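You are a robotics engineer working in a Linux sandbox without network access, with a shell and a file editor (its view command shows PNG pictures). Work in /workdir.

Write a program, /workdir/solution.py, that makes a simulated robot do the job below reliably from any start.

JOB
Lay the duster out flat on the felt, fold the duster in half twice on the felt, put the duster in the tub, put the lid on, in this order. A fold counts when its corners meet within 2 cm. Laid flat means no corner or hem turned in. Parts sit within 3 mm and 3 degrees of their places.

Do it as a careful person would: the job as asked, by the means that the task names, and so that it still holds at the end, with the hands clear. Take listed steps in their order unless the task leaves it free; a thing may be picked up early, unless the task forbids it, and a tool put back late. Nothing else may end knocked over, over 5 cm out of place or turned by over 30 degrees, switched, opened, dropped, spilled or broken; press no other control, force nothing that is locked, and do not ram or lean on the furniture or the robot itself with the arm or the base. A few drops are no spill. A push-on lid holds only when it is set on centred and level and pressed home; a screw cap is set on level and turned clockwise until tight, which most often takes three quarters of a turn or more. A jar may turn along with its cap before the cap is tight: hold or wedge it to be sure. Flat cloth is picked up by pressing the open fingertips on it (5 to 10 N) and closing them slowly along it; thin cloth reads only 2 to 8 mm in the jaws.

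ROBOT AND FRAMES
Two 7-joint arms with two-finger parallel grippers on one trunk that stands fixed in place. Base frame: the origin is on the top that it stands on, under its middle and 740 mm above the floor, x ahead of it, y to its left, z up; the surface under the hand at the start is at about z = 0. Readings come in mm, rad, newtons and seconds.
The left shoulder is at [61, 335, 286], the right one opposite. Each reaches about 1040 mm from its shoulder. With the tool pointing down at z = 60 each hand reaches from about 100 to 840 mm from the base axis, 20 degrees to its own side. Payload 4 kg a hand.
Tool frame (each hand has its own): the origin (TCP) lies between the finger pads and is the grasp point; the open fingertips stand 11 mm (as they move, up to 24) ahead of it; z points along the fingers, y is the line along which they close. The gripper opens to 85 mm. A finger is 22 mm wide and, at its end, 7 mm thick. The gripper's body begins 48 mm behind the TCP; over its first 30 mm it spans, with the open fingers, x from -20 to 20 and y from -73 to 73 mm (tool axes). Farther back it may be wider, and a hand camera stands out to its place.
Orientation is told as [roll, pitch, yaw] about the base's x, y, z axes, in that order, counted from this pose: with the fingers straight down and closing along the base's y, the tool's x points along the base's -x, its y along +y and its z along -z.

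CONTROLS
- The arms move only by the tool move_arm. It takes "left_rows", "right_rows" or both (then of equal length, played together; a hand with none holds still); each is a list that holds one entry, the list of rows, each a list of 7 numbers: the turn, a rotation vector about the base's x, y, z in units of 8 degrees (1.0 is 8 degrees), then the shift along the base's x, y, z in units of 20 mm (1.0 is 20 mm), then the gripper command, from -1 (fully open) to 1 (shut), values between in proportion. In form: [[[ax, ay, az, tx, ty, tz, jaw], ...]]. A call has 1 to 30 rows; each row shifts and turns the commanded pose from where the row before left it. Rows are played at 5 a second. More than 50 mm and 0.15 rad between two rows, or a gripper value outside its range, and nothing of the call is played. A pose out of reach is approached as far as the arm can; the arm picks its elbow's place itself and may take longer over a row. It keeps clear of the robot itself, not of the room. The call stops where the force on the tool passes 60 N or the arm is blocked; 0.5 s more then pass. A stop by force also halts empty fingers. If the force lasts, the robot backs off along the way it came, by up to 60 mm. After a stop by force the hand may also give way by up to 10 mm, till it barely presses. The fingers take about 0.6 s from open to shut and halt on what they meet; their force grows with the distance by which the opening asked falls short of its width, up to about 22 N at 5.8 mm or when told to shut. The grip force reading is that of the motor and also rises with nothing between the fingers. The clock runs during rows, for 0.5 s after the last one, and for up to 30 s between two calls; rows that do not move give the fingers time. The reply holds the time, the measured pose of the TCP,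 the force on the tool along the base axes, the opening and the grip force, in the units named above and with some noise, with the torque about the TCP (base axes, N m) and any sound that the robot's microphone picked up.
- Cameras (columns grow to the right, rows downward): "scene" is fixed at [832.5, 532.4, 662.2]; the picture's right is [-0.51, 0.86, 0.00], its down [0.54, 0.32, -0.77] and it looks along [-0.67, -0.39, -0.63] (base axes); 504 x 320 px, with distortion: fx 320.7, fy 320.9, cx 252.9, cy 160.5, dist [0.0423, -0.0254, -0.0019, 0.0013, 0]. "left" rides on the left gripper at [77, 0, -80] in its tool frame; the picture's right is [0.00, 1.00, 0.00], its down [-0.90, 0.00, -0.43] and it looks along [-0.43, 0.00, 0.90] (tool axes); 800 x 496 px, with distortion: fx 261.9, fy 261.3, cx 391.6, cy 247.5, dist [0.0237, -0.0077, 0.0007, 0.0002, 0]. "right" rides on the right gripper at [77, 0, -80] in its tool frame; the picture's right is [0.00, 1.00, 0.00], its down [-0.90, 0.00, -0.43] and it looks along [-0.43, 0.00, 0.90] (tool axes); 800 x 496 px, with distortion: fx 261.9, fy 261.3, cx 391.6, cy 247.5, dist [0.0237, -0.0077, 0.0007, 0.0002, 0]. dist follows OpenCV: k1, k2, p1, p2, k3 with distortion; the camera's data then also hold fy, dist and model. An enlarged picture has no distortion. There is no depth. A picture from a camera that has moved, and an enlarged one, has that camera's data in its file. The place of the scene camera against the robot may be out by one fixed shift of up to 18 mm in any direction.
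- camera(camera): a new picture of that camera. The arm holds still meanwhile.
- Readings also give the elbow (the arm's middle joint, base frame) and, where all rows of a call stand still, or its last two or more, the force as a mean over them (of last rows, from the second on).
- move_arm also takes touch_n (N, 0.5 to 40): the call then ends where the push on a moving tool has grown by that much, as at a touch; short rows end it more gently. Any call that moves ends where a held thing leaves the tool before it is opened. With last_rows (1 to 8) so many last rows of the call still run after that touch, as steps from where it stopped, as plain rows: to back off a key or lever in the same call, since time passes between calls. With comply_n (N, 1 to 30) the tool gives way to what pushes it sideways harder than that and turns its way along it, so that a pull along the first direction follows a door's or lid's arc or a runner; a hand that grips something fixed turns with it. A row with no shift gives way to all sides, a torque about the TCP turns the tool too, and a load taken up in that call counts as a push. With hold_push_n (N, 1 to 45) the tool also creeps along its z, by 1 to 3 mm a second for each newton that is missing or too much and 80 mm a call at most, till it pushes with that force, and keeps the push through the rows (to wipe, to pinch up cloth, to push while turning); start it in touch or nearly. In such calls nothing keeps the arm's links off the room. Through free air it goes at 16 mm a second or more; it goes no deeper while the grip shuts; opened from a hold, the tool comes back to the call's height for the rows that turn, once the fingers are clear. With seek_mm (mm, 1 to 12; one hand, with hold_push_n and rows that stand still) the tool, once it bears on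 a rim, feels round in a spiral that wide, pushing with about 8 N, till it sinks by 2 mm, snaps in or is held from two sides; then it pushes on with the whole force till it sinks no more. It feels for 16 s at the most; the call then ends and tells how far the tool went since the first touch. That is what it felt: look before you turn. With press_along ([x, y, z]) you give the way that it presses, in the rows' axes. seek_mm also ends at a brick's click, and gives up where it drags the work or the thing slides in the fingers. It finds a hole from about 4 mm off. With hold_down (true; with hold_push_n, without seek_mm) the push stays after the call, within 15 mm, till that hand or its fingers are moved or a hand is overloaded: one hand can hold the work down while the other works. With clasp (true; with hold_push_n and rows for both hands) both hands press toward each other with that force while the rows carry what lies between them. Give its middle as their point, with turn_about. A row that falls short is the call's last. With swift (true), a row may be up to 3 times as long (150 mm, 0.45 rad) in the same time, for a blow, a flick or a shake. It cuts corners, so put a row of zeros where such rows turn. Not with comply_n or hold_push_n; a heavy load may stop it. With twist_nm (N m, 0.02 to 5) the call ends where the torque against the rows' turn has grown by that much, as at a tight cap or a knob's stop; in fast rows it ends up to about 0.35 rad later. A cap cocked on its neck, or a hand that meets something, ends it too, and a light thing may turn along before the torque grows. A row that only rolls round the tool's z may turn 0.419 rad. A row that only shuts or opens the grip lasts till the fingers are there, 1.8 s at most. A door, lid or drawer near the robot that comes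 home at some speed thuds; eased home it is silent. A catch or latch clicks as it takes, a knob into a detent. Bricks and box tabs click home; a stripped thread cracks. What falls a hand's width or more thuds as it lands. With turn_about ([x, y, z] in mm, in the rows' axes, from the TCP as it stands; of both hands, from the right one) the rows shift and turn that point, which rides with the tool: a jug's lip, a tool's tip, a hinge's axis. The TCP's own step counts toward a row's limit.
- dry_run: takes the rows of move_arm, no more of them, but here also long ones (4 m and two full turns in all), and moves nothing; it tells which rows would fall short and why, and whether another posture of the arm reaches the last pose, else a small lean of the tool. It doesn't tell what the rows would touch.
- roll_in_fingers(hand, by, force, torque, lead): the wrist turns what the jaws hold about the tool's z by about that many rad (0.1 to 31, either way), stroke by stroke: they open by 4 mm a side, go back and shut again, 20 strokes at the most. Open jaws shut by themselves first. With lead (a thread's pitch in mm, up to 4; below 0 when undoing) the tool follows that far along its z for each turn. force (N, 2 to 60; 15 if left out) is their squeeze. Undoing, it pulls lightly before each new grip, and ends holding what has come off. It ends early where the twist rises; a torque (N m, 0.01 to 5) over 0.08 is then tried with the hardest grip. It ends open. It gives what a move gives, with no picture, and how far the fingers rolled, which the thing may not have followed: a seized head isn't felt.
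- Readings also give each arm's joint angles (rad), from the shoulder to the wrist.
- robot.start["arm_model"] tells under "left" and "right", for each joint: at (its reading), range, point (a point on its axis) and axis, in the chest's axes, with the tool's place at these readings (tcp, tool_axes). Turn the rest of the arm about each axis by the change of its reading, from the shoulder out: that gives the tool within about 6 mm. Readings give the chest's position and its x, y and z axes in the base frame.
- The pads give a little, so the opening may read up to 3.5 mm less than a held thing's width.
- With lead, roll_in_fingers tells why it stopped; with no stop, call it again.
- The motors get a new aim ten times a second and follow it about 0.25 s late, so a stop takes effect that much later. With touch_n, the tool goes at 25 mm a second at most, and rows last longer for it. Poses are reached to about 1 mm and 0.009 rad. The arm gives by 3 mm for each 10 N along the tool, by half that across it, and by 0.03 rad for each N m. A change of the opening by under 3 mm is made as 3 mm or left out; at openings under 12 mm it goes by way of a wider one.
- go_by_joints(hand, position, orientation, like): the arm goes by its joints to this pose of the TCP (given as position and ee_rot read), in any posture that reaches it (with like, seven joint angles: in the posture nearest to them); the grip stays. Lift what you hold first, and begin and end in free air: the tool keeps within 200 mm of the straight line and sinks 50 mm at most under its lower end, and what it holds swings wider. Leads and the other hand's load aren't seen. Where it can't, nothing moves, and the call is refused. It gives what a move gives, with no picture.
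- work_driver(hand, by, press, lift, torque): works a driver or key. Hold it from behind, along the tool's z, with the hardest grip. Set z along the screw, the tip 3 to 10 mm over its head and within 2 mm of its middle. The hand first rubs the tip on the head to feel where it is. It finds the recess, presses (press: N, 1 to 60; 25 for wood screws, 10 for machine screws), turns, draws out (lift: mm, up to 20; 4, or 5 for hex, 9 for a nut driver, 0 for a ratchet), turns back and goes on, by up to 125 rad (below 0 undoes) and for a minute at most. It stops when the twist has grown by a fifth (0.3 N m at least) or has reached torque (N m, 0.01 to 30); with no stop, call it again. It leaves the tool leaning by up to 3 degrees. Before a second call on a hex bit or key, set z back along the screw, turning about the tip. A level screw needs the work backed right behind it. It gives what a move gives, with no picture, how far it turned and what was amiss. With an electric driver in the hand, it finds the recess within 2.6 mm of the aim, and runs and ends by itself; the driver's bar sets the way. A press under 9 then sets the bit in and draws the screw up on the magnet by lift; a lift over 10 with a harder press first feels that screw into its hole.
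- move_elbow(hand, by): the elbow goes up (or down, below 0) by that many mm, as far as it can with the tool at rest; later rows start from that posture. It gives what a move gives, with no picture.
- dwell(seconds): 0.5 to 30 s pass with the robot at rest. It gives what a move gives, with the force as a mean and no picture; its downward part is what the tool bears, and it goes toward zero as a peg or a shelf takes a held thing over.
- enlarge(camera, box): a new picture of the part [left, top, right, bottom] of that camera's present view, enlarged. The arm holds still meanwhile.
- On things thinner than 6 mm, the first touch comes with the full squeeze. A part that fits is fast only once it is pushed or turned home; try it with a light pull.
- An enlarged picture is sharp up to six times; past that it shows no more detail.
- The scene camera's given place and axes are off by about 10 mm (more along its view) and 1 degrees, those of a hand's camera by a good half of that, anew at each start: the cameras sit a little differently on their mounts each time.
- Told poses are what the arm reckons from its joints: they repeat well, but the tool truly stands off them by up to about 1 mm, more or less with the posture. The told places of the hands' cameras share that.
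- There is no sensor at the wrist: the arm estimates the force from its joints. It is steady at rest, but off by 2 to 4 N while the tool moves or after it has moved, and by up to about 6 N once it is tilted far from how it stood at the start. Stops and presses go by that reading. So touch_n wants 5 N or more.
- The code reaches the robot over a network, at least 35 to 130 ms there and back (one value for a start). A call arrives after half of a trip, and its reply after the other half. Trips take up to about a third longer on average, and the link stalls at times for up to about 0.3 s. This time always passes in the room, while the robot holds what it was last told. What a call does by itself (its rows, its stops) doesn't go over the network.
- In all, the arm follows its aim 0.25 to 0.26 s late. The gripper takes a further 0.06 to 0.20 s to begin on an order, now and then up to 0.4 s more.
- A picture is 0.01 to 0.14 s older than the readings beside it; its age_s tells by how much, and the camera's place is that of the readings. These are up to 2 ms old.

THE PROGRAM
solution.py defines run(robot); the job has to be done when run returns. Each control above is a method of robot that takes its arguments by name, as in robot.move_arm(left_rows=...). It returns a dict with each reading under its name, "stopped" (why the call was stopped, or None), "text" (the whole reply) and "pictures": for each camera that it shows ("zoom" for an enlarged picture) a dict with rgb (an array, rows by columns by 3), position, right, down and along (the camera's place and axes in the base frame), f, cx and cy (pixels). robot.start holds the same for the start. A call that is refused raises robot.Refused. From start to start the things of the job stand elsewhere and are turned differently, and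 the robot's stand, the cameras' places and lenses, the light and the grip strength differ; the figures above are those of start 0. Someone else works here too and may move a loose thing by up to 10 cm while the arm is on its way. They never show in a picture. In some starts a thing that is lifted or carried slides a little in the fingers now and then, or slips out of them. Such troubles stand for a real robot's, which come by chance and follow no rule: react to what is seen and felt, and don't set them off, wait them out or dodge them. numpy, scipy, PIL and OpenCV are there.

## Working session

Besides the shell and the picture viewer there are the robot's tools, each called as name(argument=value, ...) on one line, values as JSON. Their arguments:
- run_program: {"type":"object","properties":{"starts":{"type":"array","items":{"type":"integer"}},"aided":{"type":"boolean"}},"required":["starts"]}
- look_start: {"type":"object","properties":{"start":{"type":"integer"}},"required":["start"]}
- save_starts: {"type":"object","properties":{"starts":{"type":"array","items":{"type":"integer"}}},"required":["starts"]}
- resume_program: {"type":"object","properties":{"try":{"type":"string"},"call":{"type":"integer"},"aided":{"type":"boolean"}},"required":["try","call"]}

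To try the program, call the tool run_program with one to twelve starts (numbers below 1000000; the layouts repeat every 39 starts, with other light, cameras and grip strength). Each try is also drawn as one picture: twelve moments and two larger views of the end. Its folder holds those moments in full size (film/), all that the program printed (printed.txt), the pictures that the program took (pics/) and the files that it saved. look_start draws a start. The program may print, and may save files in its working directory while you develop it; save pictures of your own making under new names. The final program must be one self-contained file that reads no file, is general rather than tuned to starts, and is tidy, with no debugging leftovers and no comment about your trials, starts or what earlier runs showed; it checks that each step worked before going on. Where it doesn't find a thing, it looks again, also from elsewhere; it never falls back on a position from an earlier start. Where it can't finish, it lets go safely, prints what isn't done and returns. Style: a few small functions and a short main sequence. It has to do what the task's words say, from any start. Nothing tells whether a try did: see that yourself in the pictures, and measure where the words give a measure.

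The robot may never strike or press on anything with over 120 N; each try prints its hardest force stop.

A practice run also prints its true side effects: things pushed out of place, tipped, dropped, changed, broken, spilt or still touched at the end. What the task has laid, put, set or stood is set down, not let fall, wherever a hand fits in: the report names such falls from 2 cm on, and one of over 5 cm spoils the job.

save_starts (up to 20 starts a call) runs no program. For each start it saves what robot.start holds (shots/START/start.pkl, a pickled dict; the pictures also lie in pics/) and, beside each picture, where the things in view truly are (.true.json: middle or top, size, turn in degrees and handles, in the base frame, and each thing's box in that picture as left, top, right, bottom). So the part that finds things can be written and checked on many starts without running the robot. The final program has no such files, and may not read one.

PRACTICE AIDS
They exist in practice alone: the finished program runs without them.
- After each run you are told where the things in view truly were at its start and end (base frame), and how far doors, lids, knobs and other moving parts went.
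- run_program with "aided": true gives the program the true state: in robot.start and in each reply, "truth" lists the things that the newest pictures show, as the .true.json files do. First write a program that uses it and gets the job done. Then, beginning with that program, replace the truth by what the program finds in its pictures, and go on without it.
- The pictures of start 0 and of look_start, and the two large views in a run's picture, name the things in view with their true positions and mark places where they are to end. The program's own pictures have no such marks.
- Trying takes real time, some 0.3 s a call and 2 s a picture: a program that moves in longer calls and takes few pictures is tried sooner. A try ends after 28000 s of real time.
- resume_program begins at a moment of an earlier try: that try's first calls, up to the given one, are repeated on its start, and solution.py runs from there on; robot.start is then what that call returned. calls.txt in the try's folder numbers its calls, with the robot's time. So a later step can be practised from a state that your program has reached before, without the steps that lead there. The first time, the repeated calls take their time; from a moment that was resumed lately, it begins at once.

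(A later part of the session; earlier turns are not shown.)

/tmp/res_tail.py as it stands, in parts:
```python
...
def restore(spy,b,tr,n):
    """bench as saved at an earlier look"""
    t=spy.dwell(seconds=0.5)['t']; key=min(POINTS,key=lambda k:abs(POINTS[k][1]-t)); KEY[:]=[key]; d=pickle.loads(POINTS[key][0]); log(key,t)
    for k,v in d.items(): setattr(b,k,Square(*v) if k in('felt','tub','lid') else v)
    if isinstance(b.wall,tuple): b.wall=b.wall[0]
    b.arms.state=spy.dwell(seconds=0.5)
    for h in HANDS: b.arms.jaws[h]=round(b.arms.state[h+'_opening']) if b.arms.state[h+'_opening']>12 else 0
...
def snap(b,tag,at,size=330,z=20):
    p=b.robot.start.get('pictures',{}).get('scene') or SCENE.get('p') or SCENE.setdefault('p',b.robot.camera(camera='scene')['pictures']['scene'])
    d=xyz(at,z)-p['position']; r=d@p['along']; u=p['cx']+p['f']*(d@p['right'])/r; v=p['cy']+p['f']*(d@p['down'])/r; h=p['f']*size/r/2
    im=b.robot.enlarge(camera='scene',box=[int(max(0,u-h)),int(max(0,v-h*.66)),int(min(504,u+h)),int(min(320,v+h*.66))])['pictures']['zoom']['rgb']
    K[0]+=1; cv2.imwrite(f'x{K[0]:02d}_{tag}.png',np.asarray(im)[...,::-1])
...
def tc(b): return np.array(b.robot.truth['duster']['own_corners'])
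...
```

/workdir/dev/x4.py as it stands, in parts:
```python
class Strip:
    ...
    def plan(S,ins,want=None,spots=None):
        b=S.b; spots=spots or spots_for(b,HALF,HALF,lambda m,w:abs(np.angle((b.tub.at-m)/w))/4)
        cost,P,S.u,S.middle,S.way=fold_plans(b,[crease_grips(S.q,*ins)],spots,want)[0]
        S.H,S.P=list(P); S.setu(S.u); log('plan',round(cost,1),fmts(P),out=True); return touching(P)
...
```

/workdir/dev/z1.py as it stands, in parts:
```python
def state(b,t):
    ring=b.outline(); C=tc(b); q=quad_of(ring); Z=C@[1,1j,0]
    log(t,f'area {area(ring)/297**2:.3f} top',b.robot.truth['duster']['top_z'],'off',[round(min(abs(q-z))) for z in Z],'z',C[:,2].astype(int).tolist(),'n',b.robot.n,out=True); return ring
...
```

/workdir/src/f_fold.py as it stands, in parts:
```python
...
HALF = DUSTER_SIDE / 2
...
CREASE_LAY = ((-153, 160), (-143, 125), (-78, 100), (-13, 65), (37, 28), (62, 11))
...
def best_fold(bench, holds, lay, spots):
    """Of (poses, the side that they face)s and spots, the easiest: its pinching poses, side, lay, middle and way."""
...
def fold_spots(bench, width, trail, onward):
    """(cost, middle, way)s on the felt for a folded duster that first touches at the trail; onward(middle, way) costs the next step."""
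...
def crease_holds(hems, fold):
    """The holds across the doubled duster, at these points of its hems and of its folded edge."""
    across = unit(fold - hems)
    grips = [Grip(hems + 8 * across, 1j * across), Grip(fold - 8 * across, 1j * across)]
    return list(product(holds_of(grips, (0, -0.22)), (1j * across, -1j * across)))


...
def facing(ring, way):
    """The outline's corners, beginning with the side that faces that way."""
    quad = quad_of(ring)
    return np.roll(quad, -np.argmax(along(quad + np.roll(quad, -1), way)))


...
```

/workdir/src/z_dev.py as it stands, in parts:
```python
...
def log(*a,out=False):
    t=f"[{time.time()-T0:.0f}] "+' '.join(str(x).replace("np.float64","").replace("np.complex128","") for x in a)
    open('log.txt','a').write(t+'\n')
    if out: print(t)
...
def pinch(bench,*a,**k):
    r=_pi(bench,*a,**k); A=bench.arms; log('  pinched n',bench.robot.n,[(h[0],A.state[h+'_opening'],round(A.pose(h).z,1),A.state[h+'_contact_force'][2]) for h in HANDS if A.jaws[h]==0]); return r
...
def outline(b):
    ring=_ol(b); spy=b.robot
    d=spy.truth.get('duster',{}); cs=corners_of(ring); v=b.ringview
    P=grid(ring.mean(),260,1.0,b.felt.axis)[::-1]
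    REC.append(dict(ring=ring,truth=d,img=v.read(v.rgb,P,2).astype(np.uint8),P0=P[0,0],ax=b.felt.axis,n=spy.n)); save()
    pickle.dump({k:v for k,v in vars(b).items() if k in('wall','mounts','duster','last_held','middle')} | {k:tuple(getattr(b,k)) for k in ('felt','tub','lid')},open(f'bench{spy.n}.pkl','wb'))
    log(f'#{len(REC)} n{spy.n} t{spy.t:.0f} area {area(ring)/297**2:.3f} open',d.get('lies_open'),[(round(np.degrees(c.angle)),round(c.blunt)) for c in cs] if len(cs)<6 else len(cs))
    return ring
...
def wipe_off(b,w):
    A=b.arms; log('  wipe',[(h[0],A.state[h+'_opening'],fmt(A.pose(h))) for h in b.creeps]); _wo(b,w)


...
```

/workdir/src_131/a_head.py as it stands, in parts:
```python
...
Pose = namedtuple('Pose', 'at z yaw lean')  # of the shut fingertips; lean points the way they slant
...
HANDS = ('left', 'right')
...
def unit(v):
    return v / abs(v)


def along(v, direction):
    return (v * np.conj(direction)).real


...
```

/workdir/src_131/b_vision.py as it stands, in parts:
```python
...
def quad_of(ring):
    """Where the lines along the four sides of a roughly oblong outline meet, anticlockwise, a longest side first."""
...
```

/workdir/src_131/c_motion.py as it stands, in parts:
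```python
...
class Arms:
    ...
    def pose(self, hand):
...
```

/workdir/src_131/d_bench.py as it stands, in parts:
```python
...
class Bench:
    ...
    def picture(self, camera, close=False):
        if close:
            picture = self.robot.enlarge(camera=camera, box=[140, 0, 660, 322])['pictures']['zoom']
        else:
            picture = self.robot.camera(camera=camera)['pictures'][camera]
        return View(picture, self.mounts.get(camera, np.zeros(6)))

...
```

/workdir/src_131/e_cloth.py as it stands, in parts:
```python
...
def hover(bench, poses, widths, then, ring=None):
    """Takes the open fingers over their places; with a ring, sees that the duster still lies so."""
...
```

```bash
cd /workdir; cat src/z_dev.py; cat dev/build.sh dev/o.sh dev/p.sh dev/lg.sh dev/multi.py dev/g3.py; ls dev
```

```text
# ---- dev tail
import time, pickle, sys, traceback
T0=time.time(); REC=[]
def log(*a,out=False):
    t=f"[{time.time()-T0:.0f}] "+' '.join(str(x).replace("np.float64","").replace("np.complex128","") for x in a)
    open('log.txt','a').write(t+'\n')
    if out: print(t)
def fmt(p): return f'({p.at.real:.0f},{p.at.imag:.0f},{p.z:.0f} y{np.degrees(p.yaw):.0f} l{np.degrees(abs(p.lean)):.0f})'
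def fmts(P): return ' '.join(h[0]+fmt(p) for h,p in P.items())
class Spy:
    def __init__(s,r): SPY[:]=[s]; s.r=r; s.start=r.start; s.Refused=r.Refused; s.truth={}; s.n=0; s.t=0
    def __getattr__(s,name):
        f=getattr(s.r,name)
        def g(**k):
            s.n+=1
            if s.t>LIMIT: raise SystemError('time limit')
            try: r=f(**k)
            except s.Refused as e: log(s.n,'REFUSED',name,e); raise
            if r.get("t",s.t)-s.t>14: log(s.n,"LONG",name,round(r["t"]-s.t,1))
            s.last=r
            s.t=r.get("t",s.t)
            if name in('camera','enlarge'): s.truth.update({t['name']:t for t in r.get('truth',[])})
            if name=='dry_run':
                for key in r:
                    if 'fall short' in key: log(s.n,'dry',key[:5],r[key].split("(",1)[-1][:60])
            elif r.get('stopped'): log(s.n,'touch' if 'as much as' in r['stopped'] else 'STOP',r['stopped'][11:30 if 'as much as' in r['stopped'] else 100])
            if name=='move_elbow': log(s.n,'elbow',k['hand'],r[k['hand']+'_elbow'])
            return r
        return g
def sq(q): return None if not q else f'({q.at.real:.1f},{q.at.imag:.1f} {np.degrees(np.angle(q.axis)):.1f} {q.side:.1f})'
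def save(): pickle.dump(REC,open('rec.pkl','wb'))
_bm=best_move
def best_move(bench,moves):
    t=time.time(); r=_bm(bench,moves); d=[c for c,m in moves if m is r[0]][0]
    log(f'  move V3 doubt {d:.1f}',fmts(r[1]),'->',fmts(r[2][-1]),f'{time.time()-t:.1f}s'); REC[-1]['grips']=[g.at for g in r[0].grips]; REC[-1]['tag']=REC[-1].get('tag','')+f' {len(r[1])}h'; save(); return r
_st=stretch
def stretch(bench,sure):
    a=bench.arms; s0=abs(a.pose('left').at-a.pose('right').at); _st(bench,sure); r=abs(a.pose("left").at-a.pose("right").at); log(f"  stretch {int(sure)} {s0:.0f}->{r:.0f}",a.state['left_opening'],a.state['right_opening']); return r
_pi=pinch
def pinch(bench,*a,**k):
    r=_pi(bench,*a,**k); A=bench.arms; log('  pinched n',bench.robot.n,[(h[0],A.state[h+'_opening'],round(A.pose(h).z,1),A.state[h+'_contact_force'][2]) for h in HANDS if A.jaws[h]==0]); return r
_ld=Bench.look_down
def look_down(s,*a,**k): s.lastview=_ld(s,*a,**k); return s.lastview
Bench.look_down=look_down
_ol=Bench.outline
def outline(b):
    ring=_ol(b); spy=b.robot
    d=spy.truth.get('duster',{}); cs=corners_of(ring); v=b.ringview
    P=grid(ring.mean(),260,1.0,b.felt.axis)[::-1]
    REC.append(dict(ring=ring,truth=d,img=v.read(v.rgb,P,2).astype(np.uint8),P0=P[0,0],ax=b.felt.axis,n=spy.n)); save()
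    pickle.dump({k:v for k,v in vars(b).items() if k in('wall','mounts','duster','last_held','middle')} | {k:tuple(getattr(b,k)) for k in ('felt','tub','lid')},open(f'bench{spy.n}.pkl','wb'))
    log(f'#{len(REC)} n{spy.n} t{spy.t:.0f} area {area(ring)/297**2:.3f} open',d.get('lies_open'),[(round(np.degrees(c.angle)),round(c.blunt)) for c in cs] if len(cs)<6 else len(cs))
    return ring
Bench.outline=outline
_run=run
def run(robot):
    spy=Spy(robot); b=Bench(spy)
    try: test(spy,b) if 'test' in globals() else _run(spy)
    except Exception as e:
        log('EXC',repr(e),[(f.name,f.lineno) for f in traceback.extract_tb(e.__traceback__)][1:],out=True)
    log('end t',spy.t,'calls',spy.n,[round(area(r['ring'])/297**2,2) for r in REC],out=True)

def wrap(name,show):
    f=globals()[name]
    def g(*a,**k):
        t=time.time(); r=f(*a,**k); log(' ',name,show(r,*a),f'{time.time()-t:.0f}s'); return r
    globals()[name]=g
wrap('best_fold',lambda r,*a:fmts(r[0])+' -> '+fmts(fold_path(*r)[-1]))
wrap('lid_plan',lambda r,*a:r[0]+fmt(r[1])+f' turn {r[2]:.2f}')
wrap('fold_spots',lambda r,*a:f'{len(r)} best {r[0][0]:.1f}' if r else 'none')
def corners4(b):
    d=b.robot.truth.get('duster')
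    if d: C=np.array(d['own_corners']); return [round(np.linalg.norm(C[i]-C[j])) for i,j in ((0,1),(1,2),(2,3),(3,0),(0,2),(1,3))]
_if=is_folded
def is_folded(b,ring,way,width):
    r=_if(b,ring,way,width); quad=facing(ring,way); local=(ring-quad[:2].mean())/(1j*unit(quad[1]-quad[0]))
    REC[-1].setdefault('checks',[]).append((way,width,r)); save()
    log(f'  folded? {width:.0f} {int(r)} n{b.robot.n} len {local.real.max():.0f} wid {np.ptp(local.imag):.0f} way {np.degrees(np.angle(way)):.0f}',corners4(b),relq(b,ring.mean(),way),out=abs(area(ring)/HALF/width-1)<0.4); return r
_sd=set_down
def set_down(b): log('HITCH',b.robot.n,sys.exc_info()[1],out=True); _sd(b)

wrap('locate',lambda r,v,k,at,*a:f'{k.name} {k.top:.0f} {sq(r)} off {abs(r.at-at) if r else -1:.1f}')
wrap('sized_up',lambda r,*a:f'{sq(r[0])} top {r[1]:.1f}')
wrap('lower_lid',lambda r,b,h,*a:f'{r} {fmt(b.arms.pose(h))} F{b.arms.state[h+"_contact_force"]} n{b.robot.n}')
_ln=lies_neatly
def lies_neatly(b,ring):
    P=grid(b.tub.at,260,1.0,b.tub.axis)[::-1]; REC.append(dict(ring=ring,truth=b.robot.truth.get('duster',{}),img=b.view.read(b.view.rgb,P,2).astype(np.uint8),P0=P[0,0],ax=b.tub.axis,n=b.robot.n,tag='tub')); save()
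    r=_ln(b,ring); sd=cv2.minAreaRect(np.float32(np.c_[ring.real,ring.imag]))[1]
    log(f'  neat? {int(r)} n{b.robot.n} {sd[0]:.0f}x{sd[1]:.0f} fill {area(ring)/np.prod(sd):.2f} out {outside(b.tub,ring).max():.0f} rim {outside(b.tub,ring+(complex(*b.view.frame(b.view.mount)[0][:2])-ring)*44/b.view.frame(b.view.mount)[0][2]).max():.1f}',corners4(b),out=True); return r
_hi=Hitch.__init__
def hi(s,m):
    _hi(s,m); log('hitch:',m,[f.name for f in traceback.extract_stack()[-5:-1]],SPY[0].n if SPY else '',*([SPY[0].last['text'].replace('\n',' | ')[:900]] if 'get there' in m else []))
Hitch.__init__=hi
SPY=[]

LIMIT=800
_sw=stow
def stow(b,ring,*a):
    sp=stowing_plan
    def sp2(*aa):
        r=sp(*aa); log(f'  stow plan {r[0]:.1f}',r[1],r[1] and fmt(r[2]),r[1] and fmt(r[3][7]),r[1] and fmt(r[3][-1]),out=True); return r
    globals()['stowing_plan']=sp2
    try: _sw(b,ring,*a)
    finally: globals()['stowing_plan']=sp
_sm=smooth
def smooth(b,ring): log('  smooth n',b.robot.n); REC[-1]['tag']='smooth'; _sm(b,ring)

_kt=Bench.keep_track
def kt(b,view):
    b.ringview=view; t,l=b.tub,b.lid; _kt(b,view)
    if (t,l)!=(b.tub,b.lid): log('  TRACK tub',round(abs(t.at-b.tub.at)),'lid',round(abs(l.at-b.lid.at)),out=True)
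Bench.keep_track=kt

_so=sweep_out
def sweep_out(b,ring,c): log('  sweep n',b.robot.n,round(c.blunt)); REC[-1]['tag']='sweep'; _so(b,ring,c)
_to=turn_over
def turn_over(b,*a): log('  turn n',b.robot.n); REC[-1]['tag']='turn'; _to(b,*a)
_th=try_hold
def try_hold(b,hands,w):
    A=b.arms; pl=A.play; got=[]
    def play(*a,**k):
        r=pl(*a,**k); got.append([(h[0],A.state[h+'_opening']) for h in hands]); return r
    A.play=play
    try: _th(b,hands,w)
    finally: del A.play; log('  tried',got[0])
_wo=wipe_off
def wipe_off(b,w):
    A=b.arms; log('  wipe',[(h[0],A.state[h+'_opening'],fmt(A.pose(h))) for h in b.creeps]); _wo(b,w)


def relq(b,at,way):
    d=b.robot.truth.get('duster')
    if d: Q=(np.array(d['own_corners'])@[1,1j,0]-at)/way; return sorted((round(q.imag),round(q.real)) for q in Q)
_cs=corner_seen
def corner_seen(b,h,near,inw,reach):
    r=_cs(b,h,near,inw,reach); d=b.robot.truth.get('duster'); t=''
    if d: C=np.array(d['own_corners']); Z=C@[1,1j,0]; k=np.argsort(abs(Z-r))[:2]; t=[(np.round((Z[i]-r)/-inw),int(C[i,2])) for i in k if abs(Z[i]-r)<30]
    log('  corner',h,h in b.mounts,'n',b.robot.n,'vs plan',np.round((r-near)/-inw),'true-seen',t); return r
_tr=take_crease
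def take_crease(b,poses,*a):
    held=_tr(b,poses,*a); b.robot.camera(camera='scene'); ahead=1j*unit(np.subtract(*[p.at for p in held.values()]))
    log('  crease n',b.robot.n,[(h[0],b.arms.state[h+'_opening'],round(abs(p.lean),2)) for h,p in held.items()],relq(b,middle_of(held),ahead),out=True); return held
LIMIT=900
LIMIT=1000
#!/bin/bash
cd /workdir/src; cat a_head.py b_vision.py c_motion.py d_bench.py $(ls e_*.py f_*.py 2>/dev/null) z_dev.py $1 > /workdir/solution.py; python -c "exec(open('/workdir/solution.py').read())"
#!/bin/bash
cd /workdir; date; cut -c1-220 runs/$1_*/log.txt | grep -v -E 'touch|elbow|LONG|fold_spots|_start'; W=400 C=4 bash dev/see.sh $1 ${2:-2}
#!/bin/bash
cd /workdir; date; cut -c1-220 runs/$1_*/log.txt | grep -v -E 'touch|elbow|LONG|fold_spots|_start'; python dev/mont.py runs/$1_* 'x*.png' ${2:-4} ${3:-400}
#!/bin/bash
# lg.sh RUN starts...
r=$1; shift; for s in "$@"; do echo == $s; grep -a -E '#|pinched|tried|stretch|HITCH|STOP|FOLD|EXC|sweep|smooth|turn n|move V|folded|neat|stow|TRACK' /workdir/runs/${r}_start$s/log.txt | cut -d' ' -f2- | tr -d "()'" | sed 's/ open .*//; s/ area//; s/ t\([0-9]*\) / t\1 /; s/pinched n//; s/move \(V.\) doubt \([0-9.-]*\).*/\1 d\2/; s/, [0-9.-]*, [0-9.-]*\([],]\)/\1/g; s/the //g; s/force on tool passed its limit at//; s/readings are.*//; s/stretch/st/; s/did not get there.*//; s/; commanded.*//; s/EXC SystemErr.*/LIMIT/' | tr '\n' ' ' | sed 's/#/\n#/g' | tr -s ' '| tr -d ',' | cut -c1-190; done
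# multi.py harness.py 'params' TRY/N ... : build a program that resumes from any of these moments
import sys,subprocess,pickle
h,par,pts=sys.argv[1],sys.argv[2],sys.argv[3:]
S={}
for p in pts:
    tr,n=p.split('/'); n,_,bn=n.partition(':'); S[p]=(open(f'/workdir/runs/{tr}/bench{bn or n}.pkl','rb').read(),[l for l in open(f'/workdir/runs/{tr}/calls.txt') if l.split()[0].rstrip(':.')==n][0])
import re
T={k:(v[0],float(re.search(r't\s*=?\s*([0-9.]+)',v[1]).group(1)) if re.search(r'\bt\s*=?\s*([0-9.]+)',v[1]) else float(re.findall(r'[0-9]+\.[0-9]+',v[1])[0])) for k,v in S.items()}
print({k:v[1] for k,v in T.items()})
tail=f'POINTS={T!r}\n'+open('/workdir/dev/resume.py').read().replace("d=pickle.loads(SAVED)","t=spy.dwell(seconds=0.5)['t']; key=min(POINTS,key=lambda k:abs(POINTS[k][1]-t)); KEY[:]=[key]; d=pickle.loads(POINTS[key][0]); log(key,t)")+'KEY=[]\nLIMIT=5000\n'+open('/workdir/dev/common.py').read()+open('/workdir/dev/'+h).read()+'\n'+par+'\n'
open('/tmp/res_tail.py','w').write(tail); subprocess.run(['/workdir/dev/build.sh','/tmp/res_tail.py'])
def stage(b,tag,at,z=20,size=330):
    snap(b,tag,at+22-28j,size,z); Q=tc(b); log(tag,[tuple(int(x) for x in q) for q in Q],meet(b.robot),[b.arms.state[h+'_opening'] for h in HANDS],out=True)
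_wo2=wipe_off
def wipe_off(b,w):
    _wo2(b,w); stage(b,'free',b.duster,size=400)
_rc2=release_crease
def release_crease(b):
    _rc2(b); stage(b,'free',b.duster)
_tr2=take_crease
def take_crease(b,p,*a):
    r=_tr2(b,p,*a); stage(b,'ridge',b.duster); return r
def longway(ring,b):
    """the way to the spine or crease, from the true corners"""
    q=quad_of(ring); C=(tc(b)@[1,1j,0]).mean(); ways=[-1j*unit(y-x) for x,y in zip(q,np.roll(q,-1))]
    return max(ways,key=lambda w:along(ring.mean()-C,w))
FROM,TO=0,3
CREASE=None
def test(spy,b):
    restore(spy,b,0,0); ring=b.outline()
    if FROM==0: way=fold_once(b,ring); ring=b.outline()
    else: way=longway(ring,b) if FROM==1 else CREASE
    if FROM<=1:
        is_folded(b,ring,way,297)
        if TO==1: return
        way=fold_again(b,ring,way); ring=b.outline()
    is_folded(b,ring,way[1],148.5)
    if TO==2: return
    stow(b,ring,*way); stage(b,'in',b.tub.at,20,300); ring=tub_contents(b); lies_neatly(b,ring)
    if TO==4: put_lid_on(b)
__pycache__
both.py
build.sh
chain.py
col.py
common.py
crn.py
crn2.py
cs.py
e1.py
e10.py
e11.py
e12.py
e13.py
e14.py
e15.py
e16.py
e16f.py
e17.py
e17f.py
e18.py
e19.py
e2.py
e20.py
e20f.py
e3.py
e4.py
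e5.py
e6.py
e7.py
e8.py
e9.py
enh.py
fa.py
fe.py
flt.py
fv.py
g1.py
g10.py
g2.py
g3.py
g4.py
g5.py
g6.py
g7.py
g8.py
g9.py
h1.py
h11.py
hc.py
held.py
hq.py
k.py
last.sh
lg.sh
lib.py
mast.py
mock.py
mont.py
multi.py
o.sh
ov.py
p.sh
picn.py
plan.py
r1.py
r2.py
r3.py
rec.py
rect.py
res.sh
resume.py
s1.py
see.sh
sheet.py
t1.py
t2.py
t3.py
t3_.py
t4.py
t4_.py
t5_.py
tk.py
v.sh
x.py
x1.py
x2.py
x3.py
x4.py
x5.py
x6.py
x7.py
y1.py
y2.py
y3.py
y4.py
y5.py
z1.py
zoomc.py
```

```bash
cd /workdir; cat dev/lib.py; cat dev/resume.py dev/common.py; cat dev/zoomc.py dev/rec.py; ls runs | sed 's/_.*//' | uniq -c | tail -40 | tr '\n' ' '
```

```text
import pickle,json,time,glob,os,sys
exec(''.join(open(f).read() for f in sorted(glob.glob('/workdir/src/[a-f]_*.py'))))
def loadpic(f):
    p=json.load(open(f[:-4]+'.json')); p['rgb']=cv2.imread(f)[...,::-1].copy(); return p
def sq(q): return None if not q else f'({q.at.real:.1f},{q.at.imag:.1f} {np.degrees(np.angle(q.axis)):.1f} {q.side:.1f})'
def load(tr,n=None):
    f=sorted(glob.glob(f'/workdir/runs/{tr}*/bench{n or "*"}.pkl'),key=lambda f:int(f.split('bench')[-1][:-4]))[-1]
    d=pickle.load(open(f,'rb')); R=pickle.load(open(os.path.dirname(f)+'/rec.pkl','rb'))
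    class Rb: start={}
    b=Bench(Rb())
    for k,v in d.items(): setattr(b,k,Square(*v) if k in('felt','tub','lid') else v)
    if isinstance(b.wall,tuple): b.wall=b.wall[0]
    return b,R
def fmt(p): return f'({p.at.real:.0f},{p.at.imag:.0f},{p.z:.0f} y{np.degrees(p.yaw):.0f} l{np.degrees(abs(p.lean)):.0f})'
def fmts(P): return ' '.join(h[0]+fmt(p) for h,p in P.items())
def restore(spy,b,tr,n):
    """bench as saved at an earlier look"""
    d=pickle.loads(SAVED)
    for k,v in d.items(): setattr(b,k,Square(*v) if k in('felt','tub','lid') else v)
    if isinstance(b.wall,tuple): b.wall=b.wall[0]
    b.arms.state=spy.dwell(seconds=0.5)
    for h in HANDS: b.arms.jaws[h]=round(b.arms.state[h+'_opening']) if b.arms.state[h+'_opening']>12 else 0
def meet(spy):
    d=spy.truth.get('duster')
    if d: C=np.array(d['own_corners']); return [round(np.linalg.norm(C[i]-C[j])) for i,j in ((0,1),(1,2),(2,3),(3,0),(0,2),(1,3))]
K=[0]
def snap(b,tag,at,size=330,z=20):
    p=b.robot.start.get('pictures',{}).get('scene') or SCENE.get('p') or SCENE.setdefault('p',b.robot.camera(camera='scene')['pictures']['scene'])
    d=xyz(at,z)-p['position']; r=d@p['along']; u=p['cx']+p['f']*(d@p['right'])/r; v=p['cy']+p['f']*(d@p['down'])/r; h=p['f']*size/r/2
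    im=b.robot.enlarge(camera='scene',box=[int(max(0,u-h)),int(max(0,v-h*.66)),int(min(504,u+h)),int(min(320,v+h*.66))])['pictures']['zoom']['rgb']
    K[0]+=1; cv2.imwrite(f'x{K[0]:02d}_{tag}.png',np.asarray(im)[...,::-1])
SCENE={}
def rel(b,way,tag):
    """true corners in the frame of the way, from the hands' middle"""
    d=b.robot.truth.get('duster'); C=np.array(d['own_corners']); P=(C[:,0]+1j*C[:,1]); m=P.mean(); Q=(P-m)/way
    log(tag,'along',np.round(Q.real).astype(int).tolist(),'across',np.round(Q.imag).astype(int).tolist(),'z',C[:,2].astype(int).tolist(),'max',max(meet(b.robot)),out=True)
def tc(b): return np.array(b.robot.truth['duster']['own_corners'])
def own(b,hand,tag,box=(330,215,450,325)):
    im=b.robot.enlarge(camera=hand,box=list(box))['pictures']['zoom']['rgb']; K[0]+=1
    im=np.clip(255*(np.asarray(im)/255.)**0.6,0,255).astype(np.uint8); cv2.imwrite(f'x{K[0]:02d}_{tag}.png',im[...,::-1])
def land(b,P,F=8):
    A=b.arms; A.follow([{h:backed_off(p,22) for h,p in P.items()}],20); A.feel([{h:backed_off(p,1) for h,p in P.items()}],5,F)
# zoomc.py TRY:rec ... : raw-resolution crops round the true corners
exec(open('/workdir/dev/lib.py').read()); sys.path.insert(0,'/workdir/dev'); from picn import pic_of
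ims=[]
for a in sys.argv[1:]:
    tr,k=a.split(':'); R=pickle.load(open(f'/workdir/runs/{tr}/rec.pkl','rb')); r=R[int(k)-1]
    d=pickle.load(open(f'/workdir/runs/{tr}/bench{r["n"]}.pkl','rb')); p=loadpic(pic_of(tr,r['n']))
    C=np.array(r['truth']['own_corners']); Z=C@[1,1j,0]
    best=None
    for h,m in d['mounts'].items():
        v=View(p,m); ring=duster_ring([v],r['ring'].mean(),330,1.2,Square(*d['felt']),None); e=abs(ring.mean()-r['ring'].mean())
        if best is None or e<best[0]: best=e,v
    v=best[1]; cs=[Z[0]]+[z for z in Z[1:] if abs(z-Z[0])>100][:1]
    for c in cs:
        c=Z[abs(Z-c)<100].mean(); P=grid(c,50,0.25,r['ax'])[::-1]; im=v.read(v.rgb,P,2)
        g=im[...,1]+im[...,2]; med=np.median(g[v.read(v.blue,P,2)<-0.16]); e=np.clip(128+(g/med-1)*500,0,255)
        im=np.ascontiguousarray(np.dstack([e]*3).astype(np.uint8))
        for z in Z: q=(z-P[0,0])/r['ax']*4; cv2.circle(im,(int(q.real),int(-q.imag)),4,(0,0,255),1)
        cv2.putText(im,a[4:],(3,15),0,0.5,(0,255,255),1); ims.append(im)
while len(ims)%5: ims.append(ims[0]*0)
cv2.imwrite('/workdir/view/m.png',np.vstack([np.hstack(ims[i:i+5]) for i in range(0,len(ims),5)]))
# rec.py RUN starts [first last] : montage of recorded looks
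exec(open('/workdir/dev/lib.py').read())
run=sys.argv[1]; W=int(os.environ.get('W',250)); cols=int(os.environ.get('C',8)); ims=[]
for s in sys.argv[2].split(','):
    s,_,sel=s.partition(':')
    R=pickle.load(open(glob.glob(f'/workdir/runs/{run}_*start{s}*/rec.pkl')[0] if s else glob.glob(f'/workdir/runs/{run}*/rec.pkl')[0],'rb')); idx=list(range(len(R)))
    if sel: a,_,b=sel.partition('-'); idx=idx[int(a)-1:int(b or a)]
    for i in idx:
        r=R[i]; im=np.ascontiguousarray(r['img'][...,::-1]); n=im.shape[0]
        im=np.clip((im.astype(float)-30)*1.35,0,255).astype(np.uint8)
        px=lambda p:(int(round(((p-r['P0'])/r['ax']).real)),int(round(-((p-r['P0'])/r['ax']).imag)))
        for k,c in enumerate(r['truth'].get('own_corners',[])): cv2.circle(im,px(complex(*c[:2])),7,(0,0,255),2)
        for g in r.get('grips',[]): cv2.drawMarker(im,px(g),(255,0,0),cv2.MARKER_CROSS,22,3)
        m=r['ring'].mean(); x,y=px(m); h=int(os.environ.get('H',235)); im=cv2.copyMakeBorder(im,400,400,400,400,0)[y+400-h:y+400+h,x+400-h:x+400+h]
        im=cv2.resize(im,(W,W),interpolation=cv2.INTER_AREA); cv2.putText(im,f"{s}#{i+1} {area(r['ring'])/297**2:.2f} {r.get('tag','')}",(3,13),0,0.45,(255,255,255),1); ims.append(im)
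    while len(ims)%cols and not os.environ.get('PACK'): ims.append(np.zeros((W,W,3),np.uint8))
while len(ims)%cols: ims.append(np.zeros((W,W,3),np.uint8))
cv2.imwrite('/workdir/view/m.png',np.vstack([np.hstack(ims[i:i+cols]) for i in range(0,len(ims),cols)]))
      1 094       1 095       6 096      12 097      12 098       1 099       1 100       1 101       1 102       1 103       1 104       1 105       1 106       1 107       1 108       1 109       1 110       1 111       1 112       1 113       1 114       1 115       1 116       1 117       1 118       1 119       1 120       1 121       1 122       1 123       1 124       1 125       1 126       1 127       1 128       1 129       1 130       1 131      12 132       1 133 
```

```bash
cd /workdir; grep -a -H -E 'folded\? 148|neat\?|crease n' runs/{09[6-9],1*}_*/log.txt | sed 's/runs.//; s/.log.txt//' | cut -c1-210
```

```text
096_start10:[959]   folded? 148 0 n293 len 153 wid 165 way 74 [16, 21, 48, 30, 29, 45]
096_start6:[807]   folded? 148 0 n228 len 186 wid 170 way 76 [104, 34, 67, 27, 82, 95]
097_start14:[652]   folded? 148 0 n210 len 173 wid 170 way 105 [17, 66, 51, 33, 82, 17]
097_start17:[1283]   folded? 148 1 n371 len 152 wid 154 way 74 [16, 3, 11, 16, 14, 12]
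097_start17:[1389]   neat? 0 n400 149x159 fill 0.87 out 8 [22, 13, 18, 22, 19, 27]
098_start39:[1456]   crease n 449 [('l', 2.3, (0.24)), ('r', 5.3, (0.0))] [(-150, -124), (-144, 133), (140, -125), (146, 124)] turn -0.55
098_start39:[1605]   crease n 491 [('r', 2.3, (0.3)), ('l', 2.7, (0.13))] [(79, -111), (79, 115), (83, 96), (86, -111)] turn -0.53
098_start39:[1668]   folded? 148 1 n499 len 152 wid 154 way 75 [21, 14, 2, 8, 9, 16] [(61, -56), (72, -65), (74, -66), (80, -64)]
098_start39:[1737]   neat? 0 n519 160x153 fill 0.90 out 2 [11, 4, 11, 23, 15, 13]
098_start41:[1028]   crease n 306 [('l', 2.7, (0.0)), ('r', 10.0, (0.0))] [(-146, 132), (-145, -121), (137, 132), (146, -120)] turn -0.55
098_start41:[1129]   crease n 327 [('r', 2.4, (0.3)), ('l', 3.6, (0.13))] [(-86, -117), (-84, -116), (-77, 115), (-75, 118)] turn 0.05
098_start41:[1172]   folded? 148 1 n335 len 155 wid 151 way 15 [15, 12, 14, 18, 10, 16] [(-77, -62), (-75, -52), (-73, -63), (-65, -63)]
098_start41:[1203]   folded? 148 1 n354 len 151 wid 154 way 15 [16, 11, 14, 13, 10, 14] [(-80, -62), (-79, -52), (-74, -57), (-69, -64)]
098_start41:[1242]   folded? 148 0 n373 len 151 wid 164 way 15 [16, 10, 18, 13, 10, 19] [(-80, -54), (-79, -64), (-73, -50), (-69, -65)]
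098_start44:[702]   crease n 179 [('l', 10.8, (0.24)), ('r', 5.9, (0.0))] [(-159, 130), (-145, -122), (136, 132), (151, -119)] turn -0.30
098_start44:[1241]   crease n 343 [('l', 2.0, (0.24)), ('r', 2.0, (0.0))] [(-151, 134), (-141, -124), (139, 128), (147, -112)] turn 1.01
098_start46:[977]   crease n 257 [('l', 10.9, (0.12)), ('r', 10.5, (0.36))] [(-150, 133), (-143, -115), (142, 135), (146, -119)] turn 0.98
098_start46:[1090]   crease n 279 [('r', 3.5, (0.42)), ('l', 3.1, (0.13))] [(69, -111), (75, 118), (84, 121), (86, -113)] turn 0.01
098_start46:[1128]   folded? 148 1 n287 len 151 wid 160 way 105 [13, 8, 23, 26, 10, 27] [(56, -59), (70, -58), (71, -71), (73, -65)]
098_start46:[1186]   neat? 0 n307 173x158 fill 0.75 out 21 [80, 48, 44, 50, 69, 50]
098_start49:[883]   crease n 204 [('r', 1.9, (0.0)), ('l', 1.9, (0.24))] [(-163, -112), (-148, 130), (129, -126), (140, 126)] turn 0.51
098_start51:[976]   crease n 207 [('l', 2.3, (0.0)), ('r', 2.1, (0.0))] [(-153, -117), (-145, 111), (141, -128), (143, 125)] turn -0.24
098_start51:[1113]   crease n 228 [('r', 2.7, (0.3)), ('l', 3.1, (0.13))] [(-93, 114), (-80, -117), (-66, 117), (-62, -119)] turn -0.05
098_start51:[1165]   folded? 148 1 n236 len 147 wid 160 way 15 [30, 13, 10, 12, 19, 22] [(-76, -57), (-69, -67), (-60, -67), (-47, -67)]
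098_start51:[1210]   folded? 148 0 n256 len 151 wid 164 way 15 [32, 12, 9, 17, 22, 16] [(-78, -64), (-61, -67), (-58, -72), (-47, -72)]
098_start51:[1697]   crease n 371 [('l', 2.1, (0.0)), ('r', 2.1, (0.0))] [(-155, -113), (-141, 125), (138, -127), (150, 126)] turn -0.25
098_start51:[1832]   crease n 392 [('r', 2.7, (0.3)), ('l', 2.7, (0.13))] [(-77, -90), (-74, -122), (-71, 135), (-70, 132)] turn -0.04
098_start51:[1869]   folded? 148 0 n400 len 178 wid 173 way 15 [41, 41, 35, 40, 11, 74] [(-77, -24), (-73, -63), (-66, -57), (-41, -89)]
098_start53:[886]   crease n 276 [('l', 3.0, (0.12)), ('r', 11.5, (0.12))] [(-151, 137), (-150, -120), (141, 123), (146, -118)] turn 0.98
098_start53:[993]   crease n 297 [('r', 1.9, (0.3)), ('l', 1.9, (0.13))] [(39, 130), (73, -133), (73, -119), (81, 117)] turn 0.04
098_start53:[1039]   folded? 148 0 n305 len 187 wid 159 way 105 [69, 6, 87, 71, 75, 84] [(-18, -43), (19, -104), (65, -53), (69, -48)]
098_start55:[953]   crease n 259 [('l', 2.0, (0.0)), ('r', 2.0, (0.0))] [(-150, 114), (-144, -118), (139, 128), (146, -116)] turn -0.53
098_start55:[1067]   crease n 280 [('r', 2.5, (0.3)), ('l', 1.7, (0.13))] [(-76, -103), (-72, -106), (-72, 115), (-70, 132)] turn -0.01
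098_start55:[1107]   folded? 148 1 n288 len 149 wid 154 way 15 [53, 58, 21, 10, 16, 46] [(-60, -67), (-56, -62), (-49, -78), (-28, -25)]
098_start55:[1151]   folded? 148 0 n308 len 161 wid 161 way 15 [48, 58, 19, 6, 22, 46] [(-64, -63), (-60, -65), (-53, -82), (-32, -29)]
098_start56:[761]   crease n 211 [('l', 2.4, (0.24)), ('r', 2.4, (0.0))] [(-147, 128), (-119, -118), (144, 125), (149, -113)] turn -0.27
098_start56:[878]   crease n 232 [('r', 3.1, (0.3)), ('l', 1.9, (0.13))] [(68, -128), (72, 132), (74, -103), (74, 118)] turn -0.49
098_start56:[930]   folded? 148 0 n240 len 165 wid 164 way 75 [39, 46, 6, 26, 25, 51] [(37, -34), (62, -72), (67, -75), (72, -49)]
098_start59:[1051]   crease n 308 [('r', 3.2, (0.0)), ('l', 1.9, (0.24))] [(-163, 114), (-146, -114), (119, 113), (142, -107)] turn -0.49
098_start59:[1153]   crease n 330 [('r', 2.9, (0.42)), ('l', 1.6, (0.13))] [(58, 129), (65, -112), (65, 109), (66, -133)] turn 0.00
098_start59:[1197]   folded? 148 1 n338 len 158 wid 162 way 105 [28, 29, 16, 24, 30, 36] [(38, -72), (53, -48), (66, -75), (67, -52)]
098_start59:[1232]   folded? 148 0 n357 len 160 wid 165 way 105 [29, 29, 17, 22, 32, 33] [(37, -72), (52, -48), (65, -77), (65, -57)]
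098_start60:[1206]   crease n 335 [('l', 4.3, (0.0)), ('r', 2.0, (0.12))] [(-148, -116), (-143, 124), (141, -121), (142, 133)] turn 1.08
098_start60:[1309]   crease n 356 [('r', 2.4, (0.3)), ('l', 1.5, (0.13))] [(59, 139), (78, 114), (80, -113), (90, -112)] turn 0.01
098_start60:[1349]   folded? 148 0 n364 len 169 wid 166 way 105 [38, 5, 18, 52, 37, 17] [(44, -87), (65, -57), (67, -40), (68, -57)]
098_start61:[555]   crease n 137 [('l', 2.0, (0.0)), ('r', 2.0, (0.0))] [(-161, 115), (-144, -120), (131, 130), (149, -128)] turn -0.79
098_start61:[1506]   crease n 388 [('r', 2.0, (0.0)), ('l', 2.4, (0.0))] [(-161, 109), (-146, -116), (129, 122), (148, -130)] turn -0.62
098_start61:[1627]   crease n 409 [('r', 2.8, (0.3)), ('l', 2.0, (0.13))] [(-81, -122), (-78, 117), (-75, 133), (-62, -132)] turn -0.04
098_start61:[1673]   folded? 148 1 n417 len 157 wid 158 way 15 [24, 11, 29, 9, 21, 28] [(-71, -62), (-62, -55), (-56, -78), (-47, -78)]
098_start61:[1710]   folded? 148 0 n436 len 159 wid 163 way 15 [25, 12, 29, 9, 22, 28] [(-75, -61), (-65, -54), (-60, -78), (-51, -78)]
106_start61:[132]   folded? 148 1 n47 len 155 wid 160 way 13 [25, 21, 53, 57, 5, 33] [(-71, -75), (-68, -71), (-65, -18), (-64, -50)]
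108_start61:[140]   crease n 39 [('r', 2.4, (0.3)), ('l', 1.6, (0.13))] [(-82, 116), (-81, 133), (-80, -135), (-72, -116)]
108_start61:[183]   folded? 148 0 n49 len 161 wid 149 way 105 [3, 19, 8, 21, 20, 21] [(64, -56), (68, -77), (68, -77), (69, -58)]
110_start61:[157]   folded? 148 0 n36 len 186 wid 183 way 105 [59, 97, 21, 56, 75, 88] [(-14, -105), (-3, -47), (53, -48), (71, -59)]
111_start61:[71]   folded? 148 0 n32 len 184 wid 181 way 105 [64, 65, 56, 29, 31, 89] [(-1, -102), (33, -19), (35, -48), (56, -70)]
112_start61:[56]   folded? 148 0 n24 len 163 wid 198 way 105 [63, 121, 56, 98, 64, 161] [(-49, -94), (6, -62), (69, -68), (92, -17)]
113_start61:[109]   folded? 148 0 n24 len 165 wid 184 way 105 [61, 6, 68, 21, 56, 74] [(61, -76), (61, -69), (88, -6), (96, -26)]
114_start61:[80]   folded? 148 0 n29 len 206 wid 171 way -45 [117, 139, 6, 86, 91, 134] [(-63, -60), (-57, -61), (11, -113), (67, -10)]
116_start61:[124]   folded? 148 0 n24 len 186 wid 179 way 105 [80, 91, 17, 60, 73, 94] [(-2, -103), (14, -25), (71, -45), (78, -60)]
117_start61:[145]   folded? 148 0 n30 len 183 wid 185 way 105 [60, 103, 28, 73, 49, 125] [(-22, -87), (24, -75), (70, -57), (84, -33)]
119_start61:[107]   folded? 148 0 n24 len 176 wid 166 way 105 [57, 62, 20, 52, 53, 77] [(22, -96), (26, -38), (74, -62), (78, -42)]
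121_start61:[146]   folded? 148 1 n24 len 151 wid 152 way 105 [5, 5, 19, 11, 9, 16] [(73, -70), (75, -68), (76, -52), (77, -63)]
122_start61:[117]   folded? 148 1 n5 len 151 wid 151 way 105 [5, 5, 19, 11, 9, 16] [(73, -70), (75, -68), (76, -52), (77, -63)]
123_start61:[6]   folded? 148 1 n5 len 151 wid 151 way 105 [5, 5, 19, 11, 9, 16] [(74, -70), (75, -68), (76, -52), (77, -63)]
123_start61:[110]   neat? 0 n29 196x138 fill 0.83 out 53 [39, 91, 28, 36, 63, 65]
124_start61:[6]   folded? 148 1 n5 len 151 wid 151 way 105 [5, 5, 19, 11, 9, 16] [(74, -70), (75, -68), (76, -52), (77, -63)]
125_start61:[6]   folded? 148 1 n5 len 151 wid 151 way 105 [5, 5, 19, 11, 9, 16] [(74, -70), (75, -68), (76, -52), (77, -63)]
125_start61:[166]   neat? 0 n29 154x158 fill 0.91 out 8 [11, 10, 44, 25, 20, 36]
126_start61:[3]   folded? 148 1 n5 len 151 wid 151 way 105 [5, 5, 19, 11, 9, 16] [(73, -70), (75, -68), (76, -52), (77, -63)]
126_start61:[100]   neat? 0 n29 256x171 fill 0.82 out 64 [235, 7, 239, 20, 240, 233]
127_start61:[6]   folded? 148 1 n5 len 151 wid 151 way 105 [5, 5, 19, 11, 9, 16] [(74, -70), (75, -68), (76, -52), (77, -63)]
127_start61:[148]   neat? 0 n29 150x154 fill 0.93 out 10 [6, 2, 19, 12, 7, 18]
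128_start61:[4]   folded? 148 1 n5 len 151 wid 151 way 105 [5, 5, 19, 11, 9, 16] [(74, -70), (75, -68), (76, -52), (77, -63)]
128_start61:[95]   neat? 0 n29 153x151 fill 0.95 out 5 [5, 6, 14, 9, 10, 12]
131_start61:[4]   folded? 148 1 n5 len 151 wid 151 way 105 [5, 5, 19, 11, 9, 16] [(74, -70), (75, -68), (76, -52), (77, -63)]
131_start61:[88]   neat? 1 n25 153x151 fill 0.95 out 5 rim -11.8 [5, 5, 14, 9, 5, 14]
132_start104:[410]   crease n 146 [('r', 3.2, (0.0)), ('l', 8.6, (0.22))] [(-82, -118), (-81, -111), (-60, 133), (-49, 139)]
132_start104:[442]   folded? 148 1 n154 len 150 wid 150 way 104 [12, 7, 28, 21, 12, 24] [(58, -67), (61, -72), (70, -69), (74, -48)]
132_start104:[527]   neat? 1 n174 153x155 fill 0.92 out -2 rim -10.9 [11, 6, 22, 15, 9, 24]
132_start112:[1459]   crease n 557 [('r', 2.9, (0.0)), ('l', 2.9, (0.22))] [(-77, 119), (-72, 130), (-68, -130), (-62, -122)]
132_start80:[1203]   crease n 481 [('r', 3.0, (0.0)), ('l', 4.6, (0.22))] [(-73, -124), (-71, 116), (-67, -131), (-50, 141)]
132_start80:[1233]   folded? 148 0 n489 len 169 wid 178 way 105 [90, 41, 80, 5, 85, 86] [(0, -59), (14, -61), (85, -49), (89, -50)]
132_start83:[711]   crease n 210 [('l', 4.8, (0.0)), ('r', 3.2, (0.22))] [(-71, -118), (-64, -117), (-57, 132), (-45, 132)]
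132_start83:[749]   folded? 148 0 n218 len 152 wid 164 way 75 [5, 19, 44, 35, 20, 32] [(-82, -52), (-73, -70), (-70, -66), (-39, -61)]
132_start92:[483]   crease n 169 [('r', 3.3, (0.0)), ('l', 5.5, (0.22))] [(-69, -128), (-68, 131), (-67, 133), (-66, -128)]
132_start92:[521]   folded? 148 1 n177 len 151 wid 152 way 105 [11, 4, 18, 6, 12, 17] [(73, -71), (74, -71), (76, -60), (79, -55)]
132_start92:[623]   neat? 1 n199 153x150 fill 0.95 out 6 rim -13.2 [8, 5, 8, 4, 5, 11]
132_start98:[663]   crease n 248 [('l', 3.7, (0.0)), ('r', 2.3, (0.22))] [(-70, -131), (-69, 128), (-69, 129), (-57, -115)]
132_start98:[697]   folded? 148 1 n256 len 156 wid 155 way 104 [15, 10, 11, 6, 15, 10] [(-74, -73), (-72, -58), (-70, -69), (-63, -62)]
132_start98:[713]   folded? 148 1 n272 len 156 wid 155 way 104 [15, 10, 11, 6, 15, 10] [(-74, -73), (-72, -58), (-70, -69), (-63, -62)]
132_start98:[728]   folded? 148 1 n288 len 156 wid 154 way 104 [15, 10, 11, 6, 15, 10] [(-74, -73), (-72, -58), (-70, -68), (-63, -62)]
132_start98:[808]   neat? 1 n307 151x148 fill 0.91 out 3 rim -4.7 [8, 14, 10, 5, 14, 7]
133_start61:[4]   folded? 148 1 n5 len 151 wid 151 way 105 [5, 5, 19, 11, 9, 16] [(74, -70), (75, -68), (76, -52), (77, -63)]
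133_start61:[21]   folded? 148 1 n14 len 151 wid 150 way 105 [5, 5, 19, 11, 9, 16] [(72, -72), (75, -69), (76, -65), (76, -53)]
133_start61:[37]   folded? 148 1 n23 len 151 wid 150 way 105 [5, 5, 19, 11, 9, 15] [(72, -72), (74, -69), (76, -54), (77, -65)]
133_start61:[53]   folded? 148 1 n32 len 151 wid 150 way 105 [5, 5, 20, 12, 9, 17] [(72, -72), (74, -69), (77, -65), (77, -53)]
133_start61:[69]   folded? 148 1 n41 len 151 wid 151 way 105 [4, 5, 20, 12, 9, 16] [(72, -73), (75, -70), (76, -54), (77, -66)]
```

```bash
cd /workdir; cat > dev/k1.py <<'EOF'
def longway(ring,b):
    q=quad_of(ring); C=(tc(b)@[1,1j,0]).mean(); ways=[-1j*unit(y-x) for x,y in zip(q,np.roll(q,-1))]
    return max(ways,key=lambda w:along(ring.mean()-C,w))
def show(b,tag,at,ahead,across):
    Q=tc(b); Z=Q@[1,1j,0]-at
    log(tag,b.robot.n,[(int(along(z,ahead)),int(along(z,across)),int(h)) for z,h in zip(Z,Q[:,2])],[(h[0],b.arms.state[h+'_opening']) for h in HANDS],out=True)
def test(spy,b):
    restore(spy,b,0,0); plan=None
    for lean,force,width in VARS:
        ring=b.outline(); to_crease=longway(ring,b)
        quad=facing(ring,-to_crease); across=1j*unit(quad[1]-quad[0])
        depths=along(ring-quad[:2].mean(),across)[abs(along(ring-quad.mean(),1j*across))<26]
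        hems,fold=(quad.mean()+across*(depths[side].mean()-along(quad.mean()-quad[0],across)) for side in (depths<60,depths>60))
        if plan is None:
            poses,*lay=best_fold(b,crease_holds(hems,fold),CREASE_LAY,fold_spots(b,HALF+30,-140,lambda *a:0)); plan=poses,hems,fold,lay[0]
        spin=unit((fold-hems)/(plan[2]-plan[1])); ahead=plan[3]*spin
        poses={h:Pose(new+(p.at-old)*spin,p.z,p.yaw+np.angle(spin),p.lean*spin+lean*ahead) for (h,p),old,new in zip(plan[0].items(),plan[1:3],(hems,fold))}
        at=list(poses.values())[0].at
        show(b,f'VAR {lean} {force} {width} before',at,ahead,across)
        hover(b,poses,[width]*2,())
        try: pinch(b,poses,force,[ahead*(width/2-2)]*2)
        except Hitch: continue
        for h in HANDS: b.picture(h)
        pickle.dump((b.robot.n,{h:tuple(b.arms.pose(h)) for h in poses},ahead,across,tc(b),b.mounts),open(f'pin{b.robot.n}.pkl','wb'))
        show(b,'   pinched',at,ahead,across); snap(b,'pin',b.duster,400)
        wipe_off(b,width+6)
    b.outline(); show(b,'   end',at,ahead,across)
EOF
python dev/multi.py k1.py 'VARS=[(0.03,8,44),(0,8,44),(0.06,8,44),(-0.02,8,44),(0.03,8,44)]' 109_start61/154:25
```

```text
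{'109_start61/154:25': 290.9}
```

resume_program(try="109_start61", call=154, aided=true)

```text
start 61: the program ran to its end; ended at 435 s after 71 calls; force stops 0; side effects: none; picture: runs/134_start61/film.png
truly, at the start (base frame, mm): duster middle [190.0, 95.0, 16.0], its own corners [[292.0, 111.0, 1.0], [260.0, 24.0, 6.0], [116.0, 127.0, 1.0], [179.0, 187.0, 1.0]], 27% lying open; felt top [474.0, 276.0, 0.0], turned 45.0 degrees; duster tub top [773.0, 429.0, 4.0], turned 51.0 degrees; tub middle [773.0, 429.0, 25.0], turned 51.0 degrees; tub lid middle [538.0, 570.0, 17.0], turned -167.0 degrees
truly, at the end (base frame, mm): duster middle [451.0, 256.0, 2.0], its own corners [[333.0, 372.0, 1.0], [436.0, 98.0, 1.0], [440.0, 99.0, 5.0], [338.0, 361.0, 4.0]], 50% lying open; felt top [474.0, 276.0, 0.0], turned 45.0 degrees; duster tub top [773.0, 429.0, 4.0], turned 51.0 degrees; tub middle [773.0, 429.0, 25.0], turned 51.0 degrees; tub lid middle [538.0, 570.0, 17.0], turned -167.0 degrees
[5] VAR 0.03 8 44 before 5 [(145, -13, 2), (-148, -3, 1), (-146, -2, 5), (144, -4, 4)] [('l', 85.2), ('r', 44.4)]
[29]    pinched 12 [(161, 0, 2), (-109, -6, 1), (-107, -5, 5), (151, 0, 4)] [('l', 2.4), ('r', 2.4)]
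[47] VAR 0 8 44 before 19 [(148, -9, 1), (-146, -2, 1), (-144, 0, 5), (137, -8, 5)] [('l', 85.2), ('r', 49.6)]
[68]    pinched 26 [(149, -5, 2), (-111, -3, 1), (-110, -1, 5), (138, -5, 4)] [('l', 2.8), ('r', 10.0)]
[85] VAR 0.06 8 44 before 32 [(150, -7, 2), (-145, -4, 1), (-146, 0, 5), (139, -6, 4)] [('l', 85.2), ('r', 50.0)]
[110]    pinched 39 [(148, -12, 1), (-109, -4, 1), (-108, 0, 4), (133, -11, 3)] [('l', 2.8), ('r', 2.8)]
[131] VAR -0.02 8 44 before 45 [(148, -8, 1), (-144, -5, 1), (-144, -2, 5), (133, -8, 4)] [('l', 85.2), ('r', 50.0)]
[153]    pinched 52 [(148, -7, 1), (-111, -8, 1), (-110, -5, 4), (135, -7, 5)] [('l', 2.8), ('r', 8.8)]
[172] VAR 0.03 8 44 before 58 [(147, -9, 1), (-143, -6, 1), (-143, -2, 5), (134, -9, 4)] [('l', 85.2), ('r', 50.0)]
[193]    pinched 65 [(149, -8, 1), (-108, -5, 1), (-107, 0, 5), (137, -8, 4)] [('l', 2.4), ('r', 8.4)]
[211]    end 71 [(135, -13, 1), (-156, -2, 1), (-156, 1, 5), (123, -12, 4)] [('l', 84.8), ('r', 50.0)]
[211] end t 434.8 calls 71 [(0.49), (0.49), (0.49), (0.49), (0.49), (0.49)]
```

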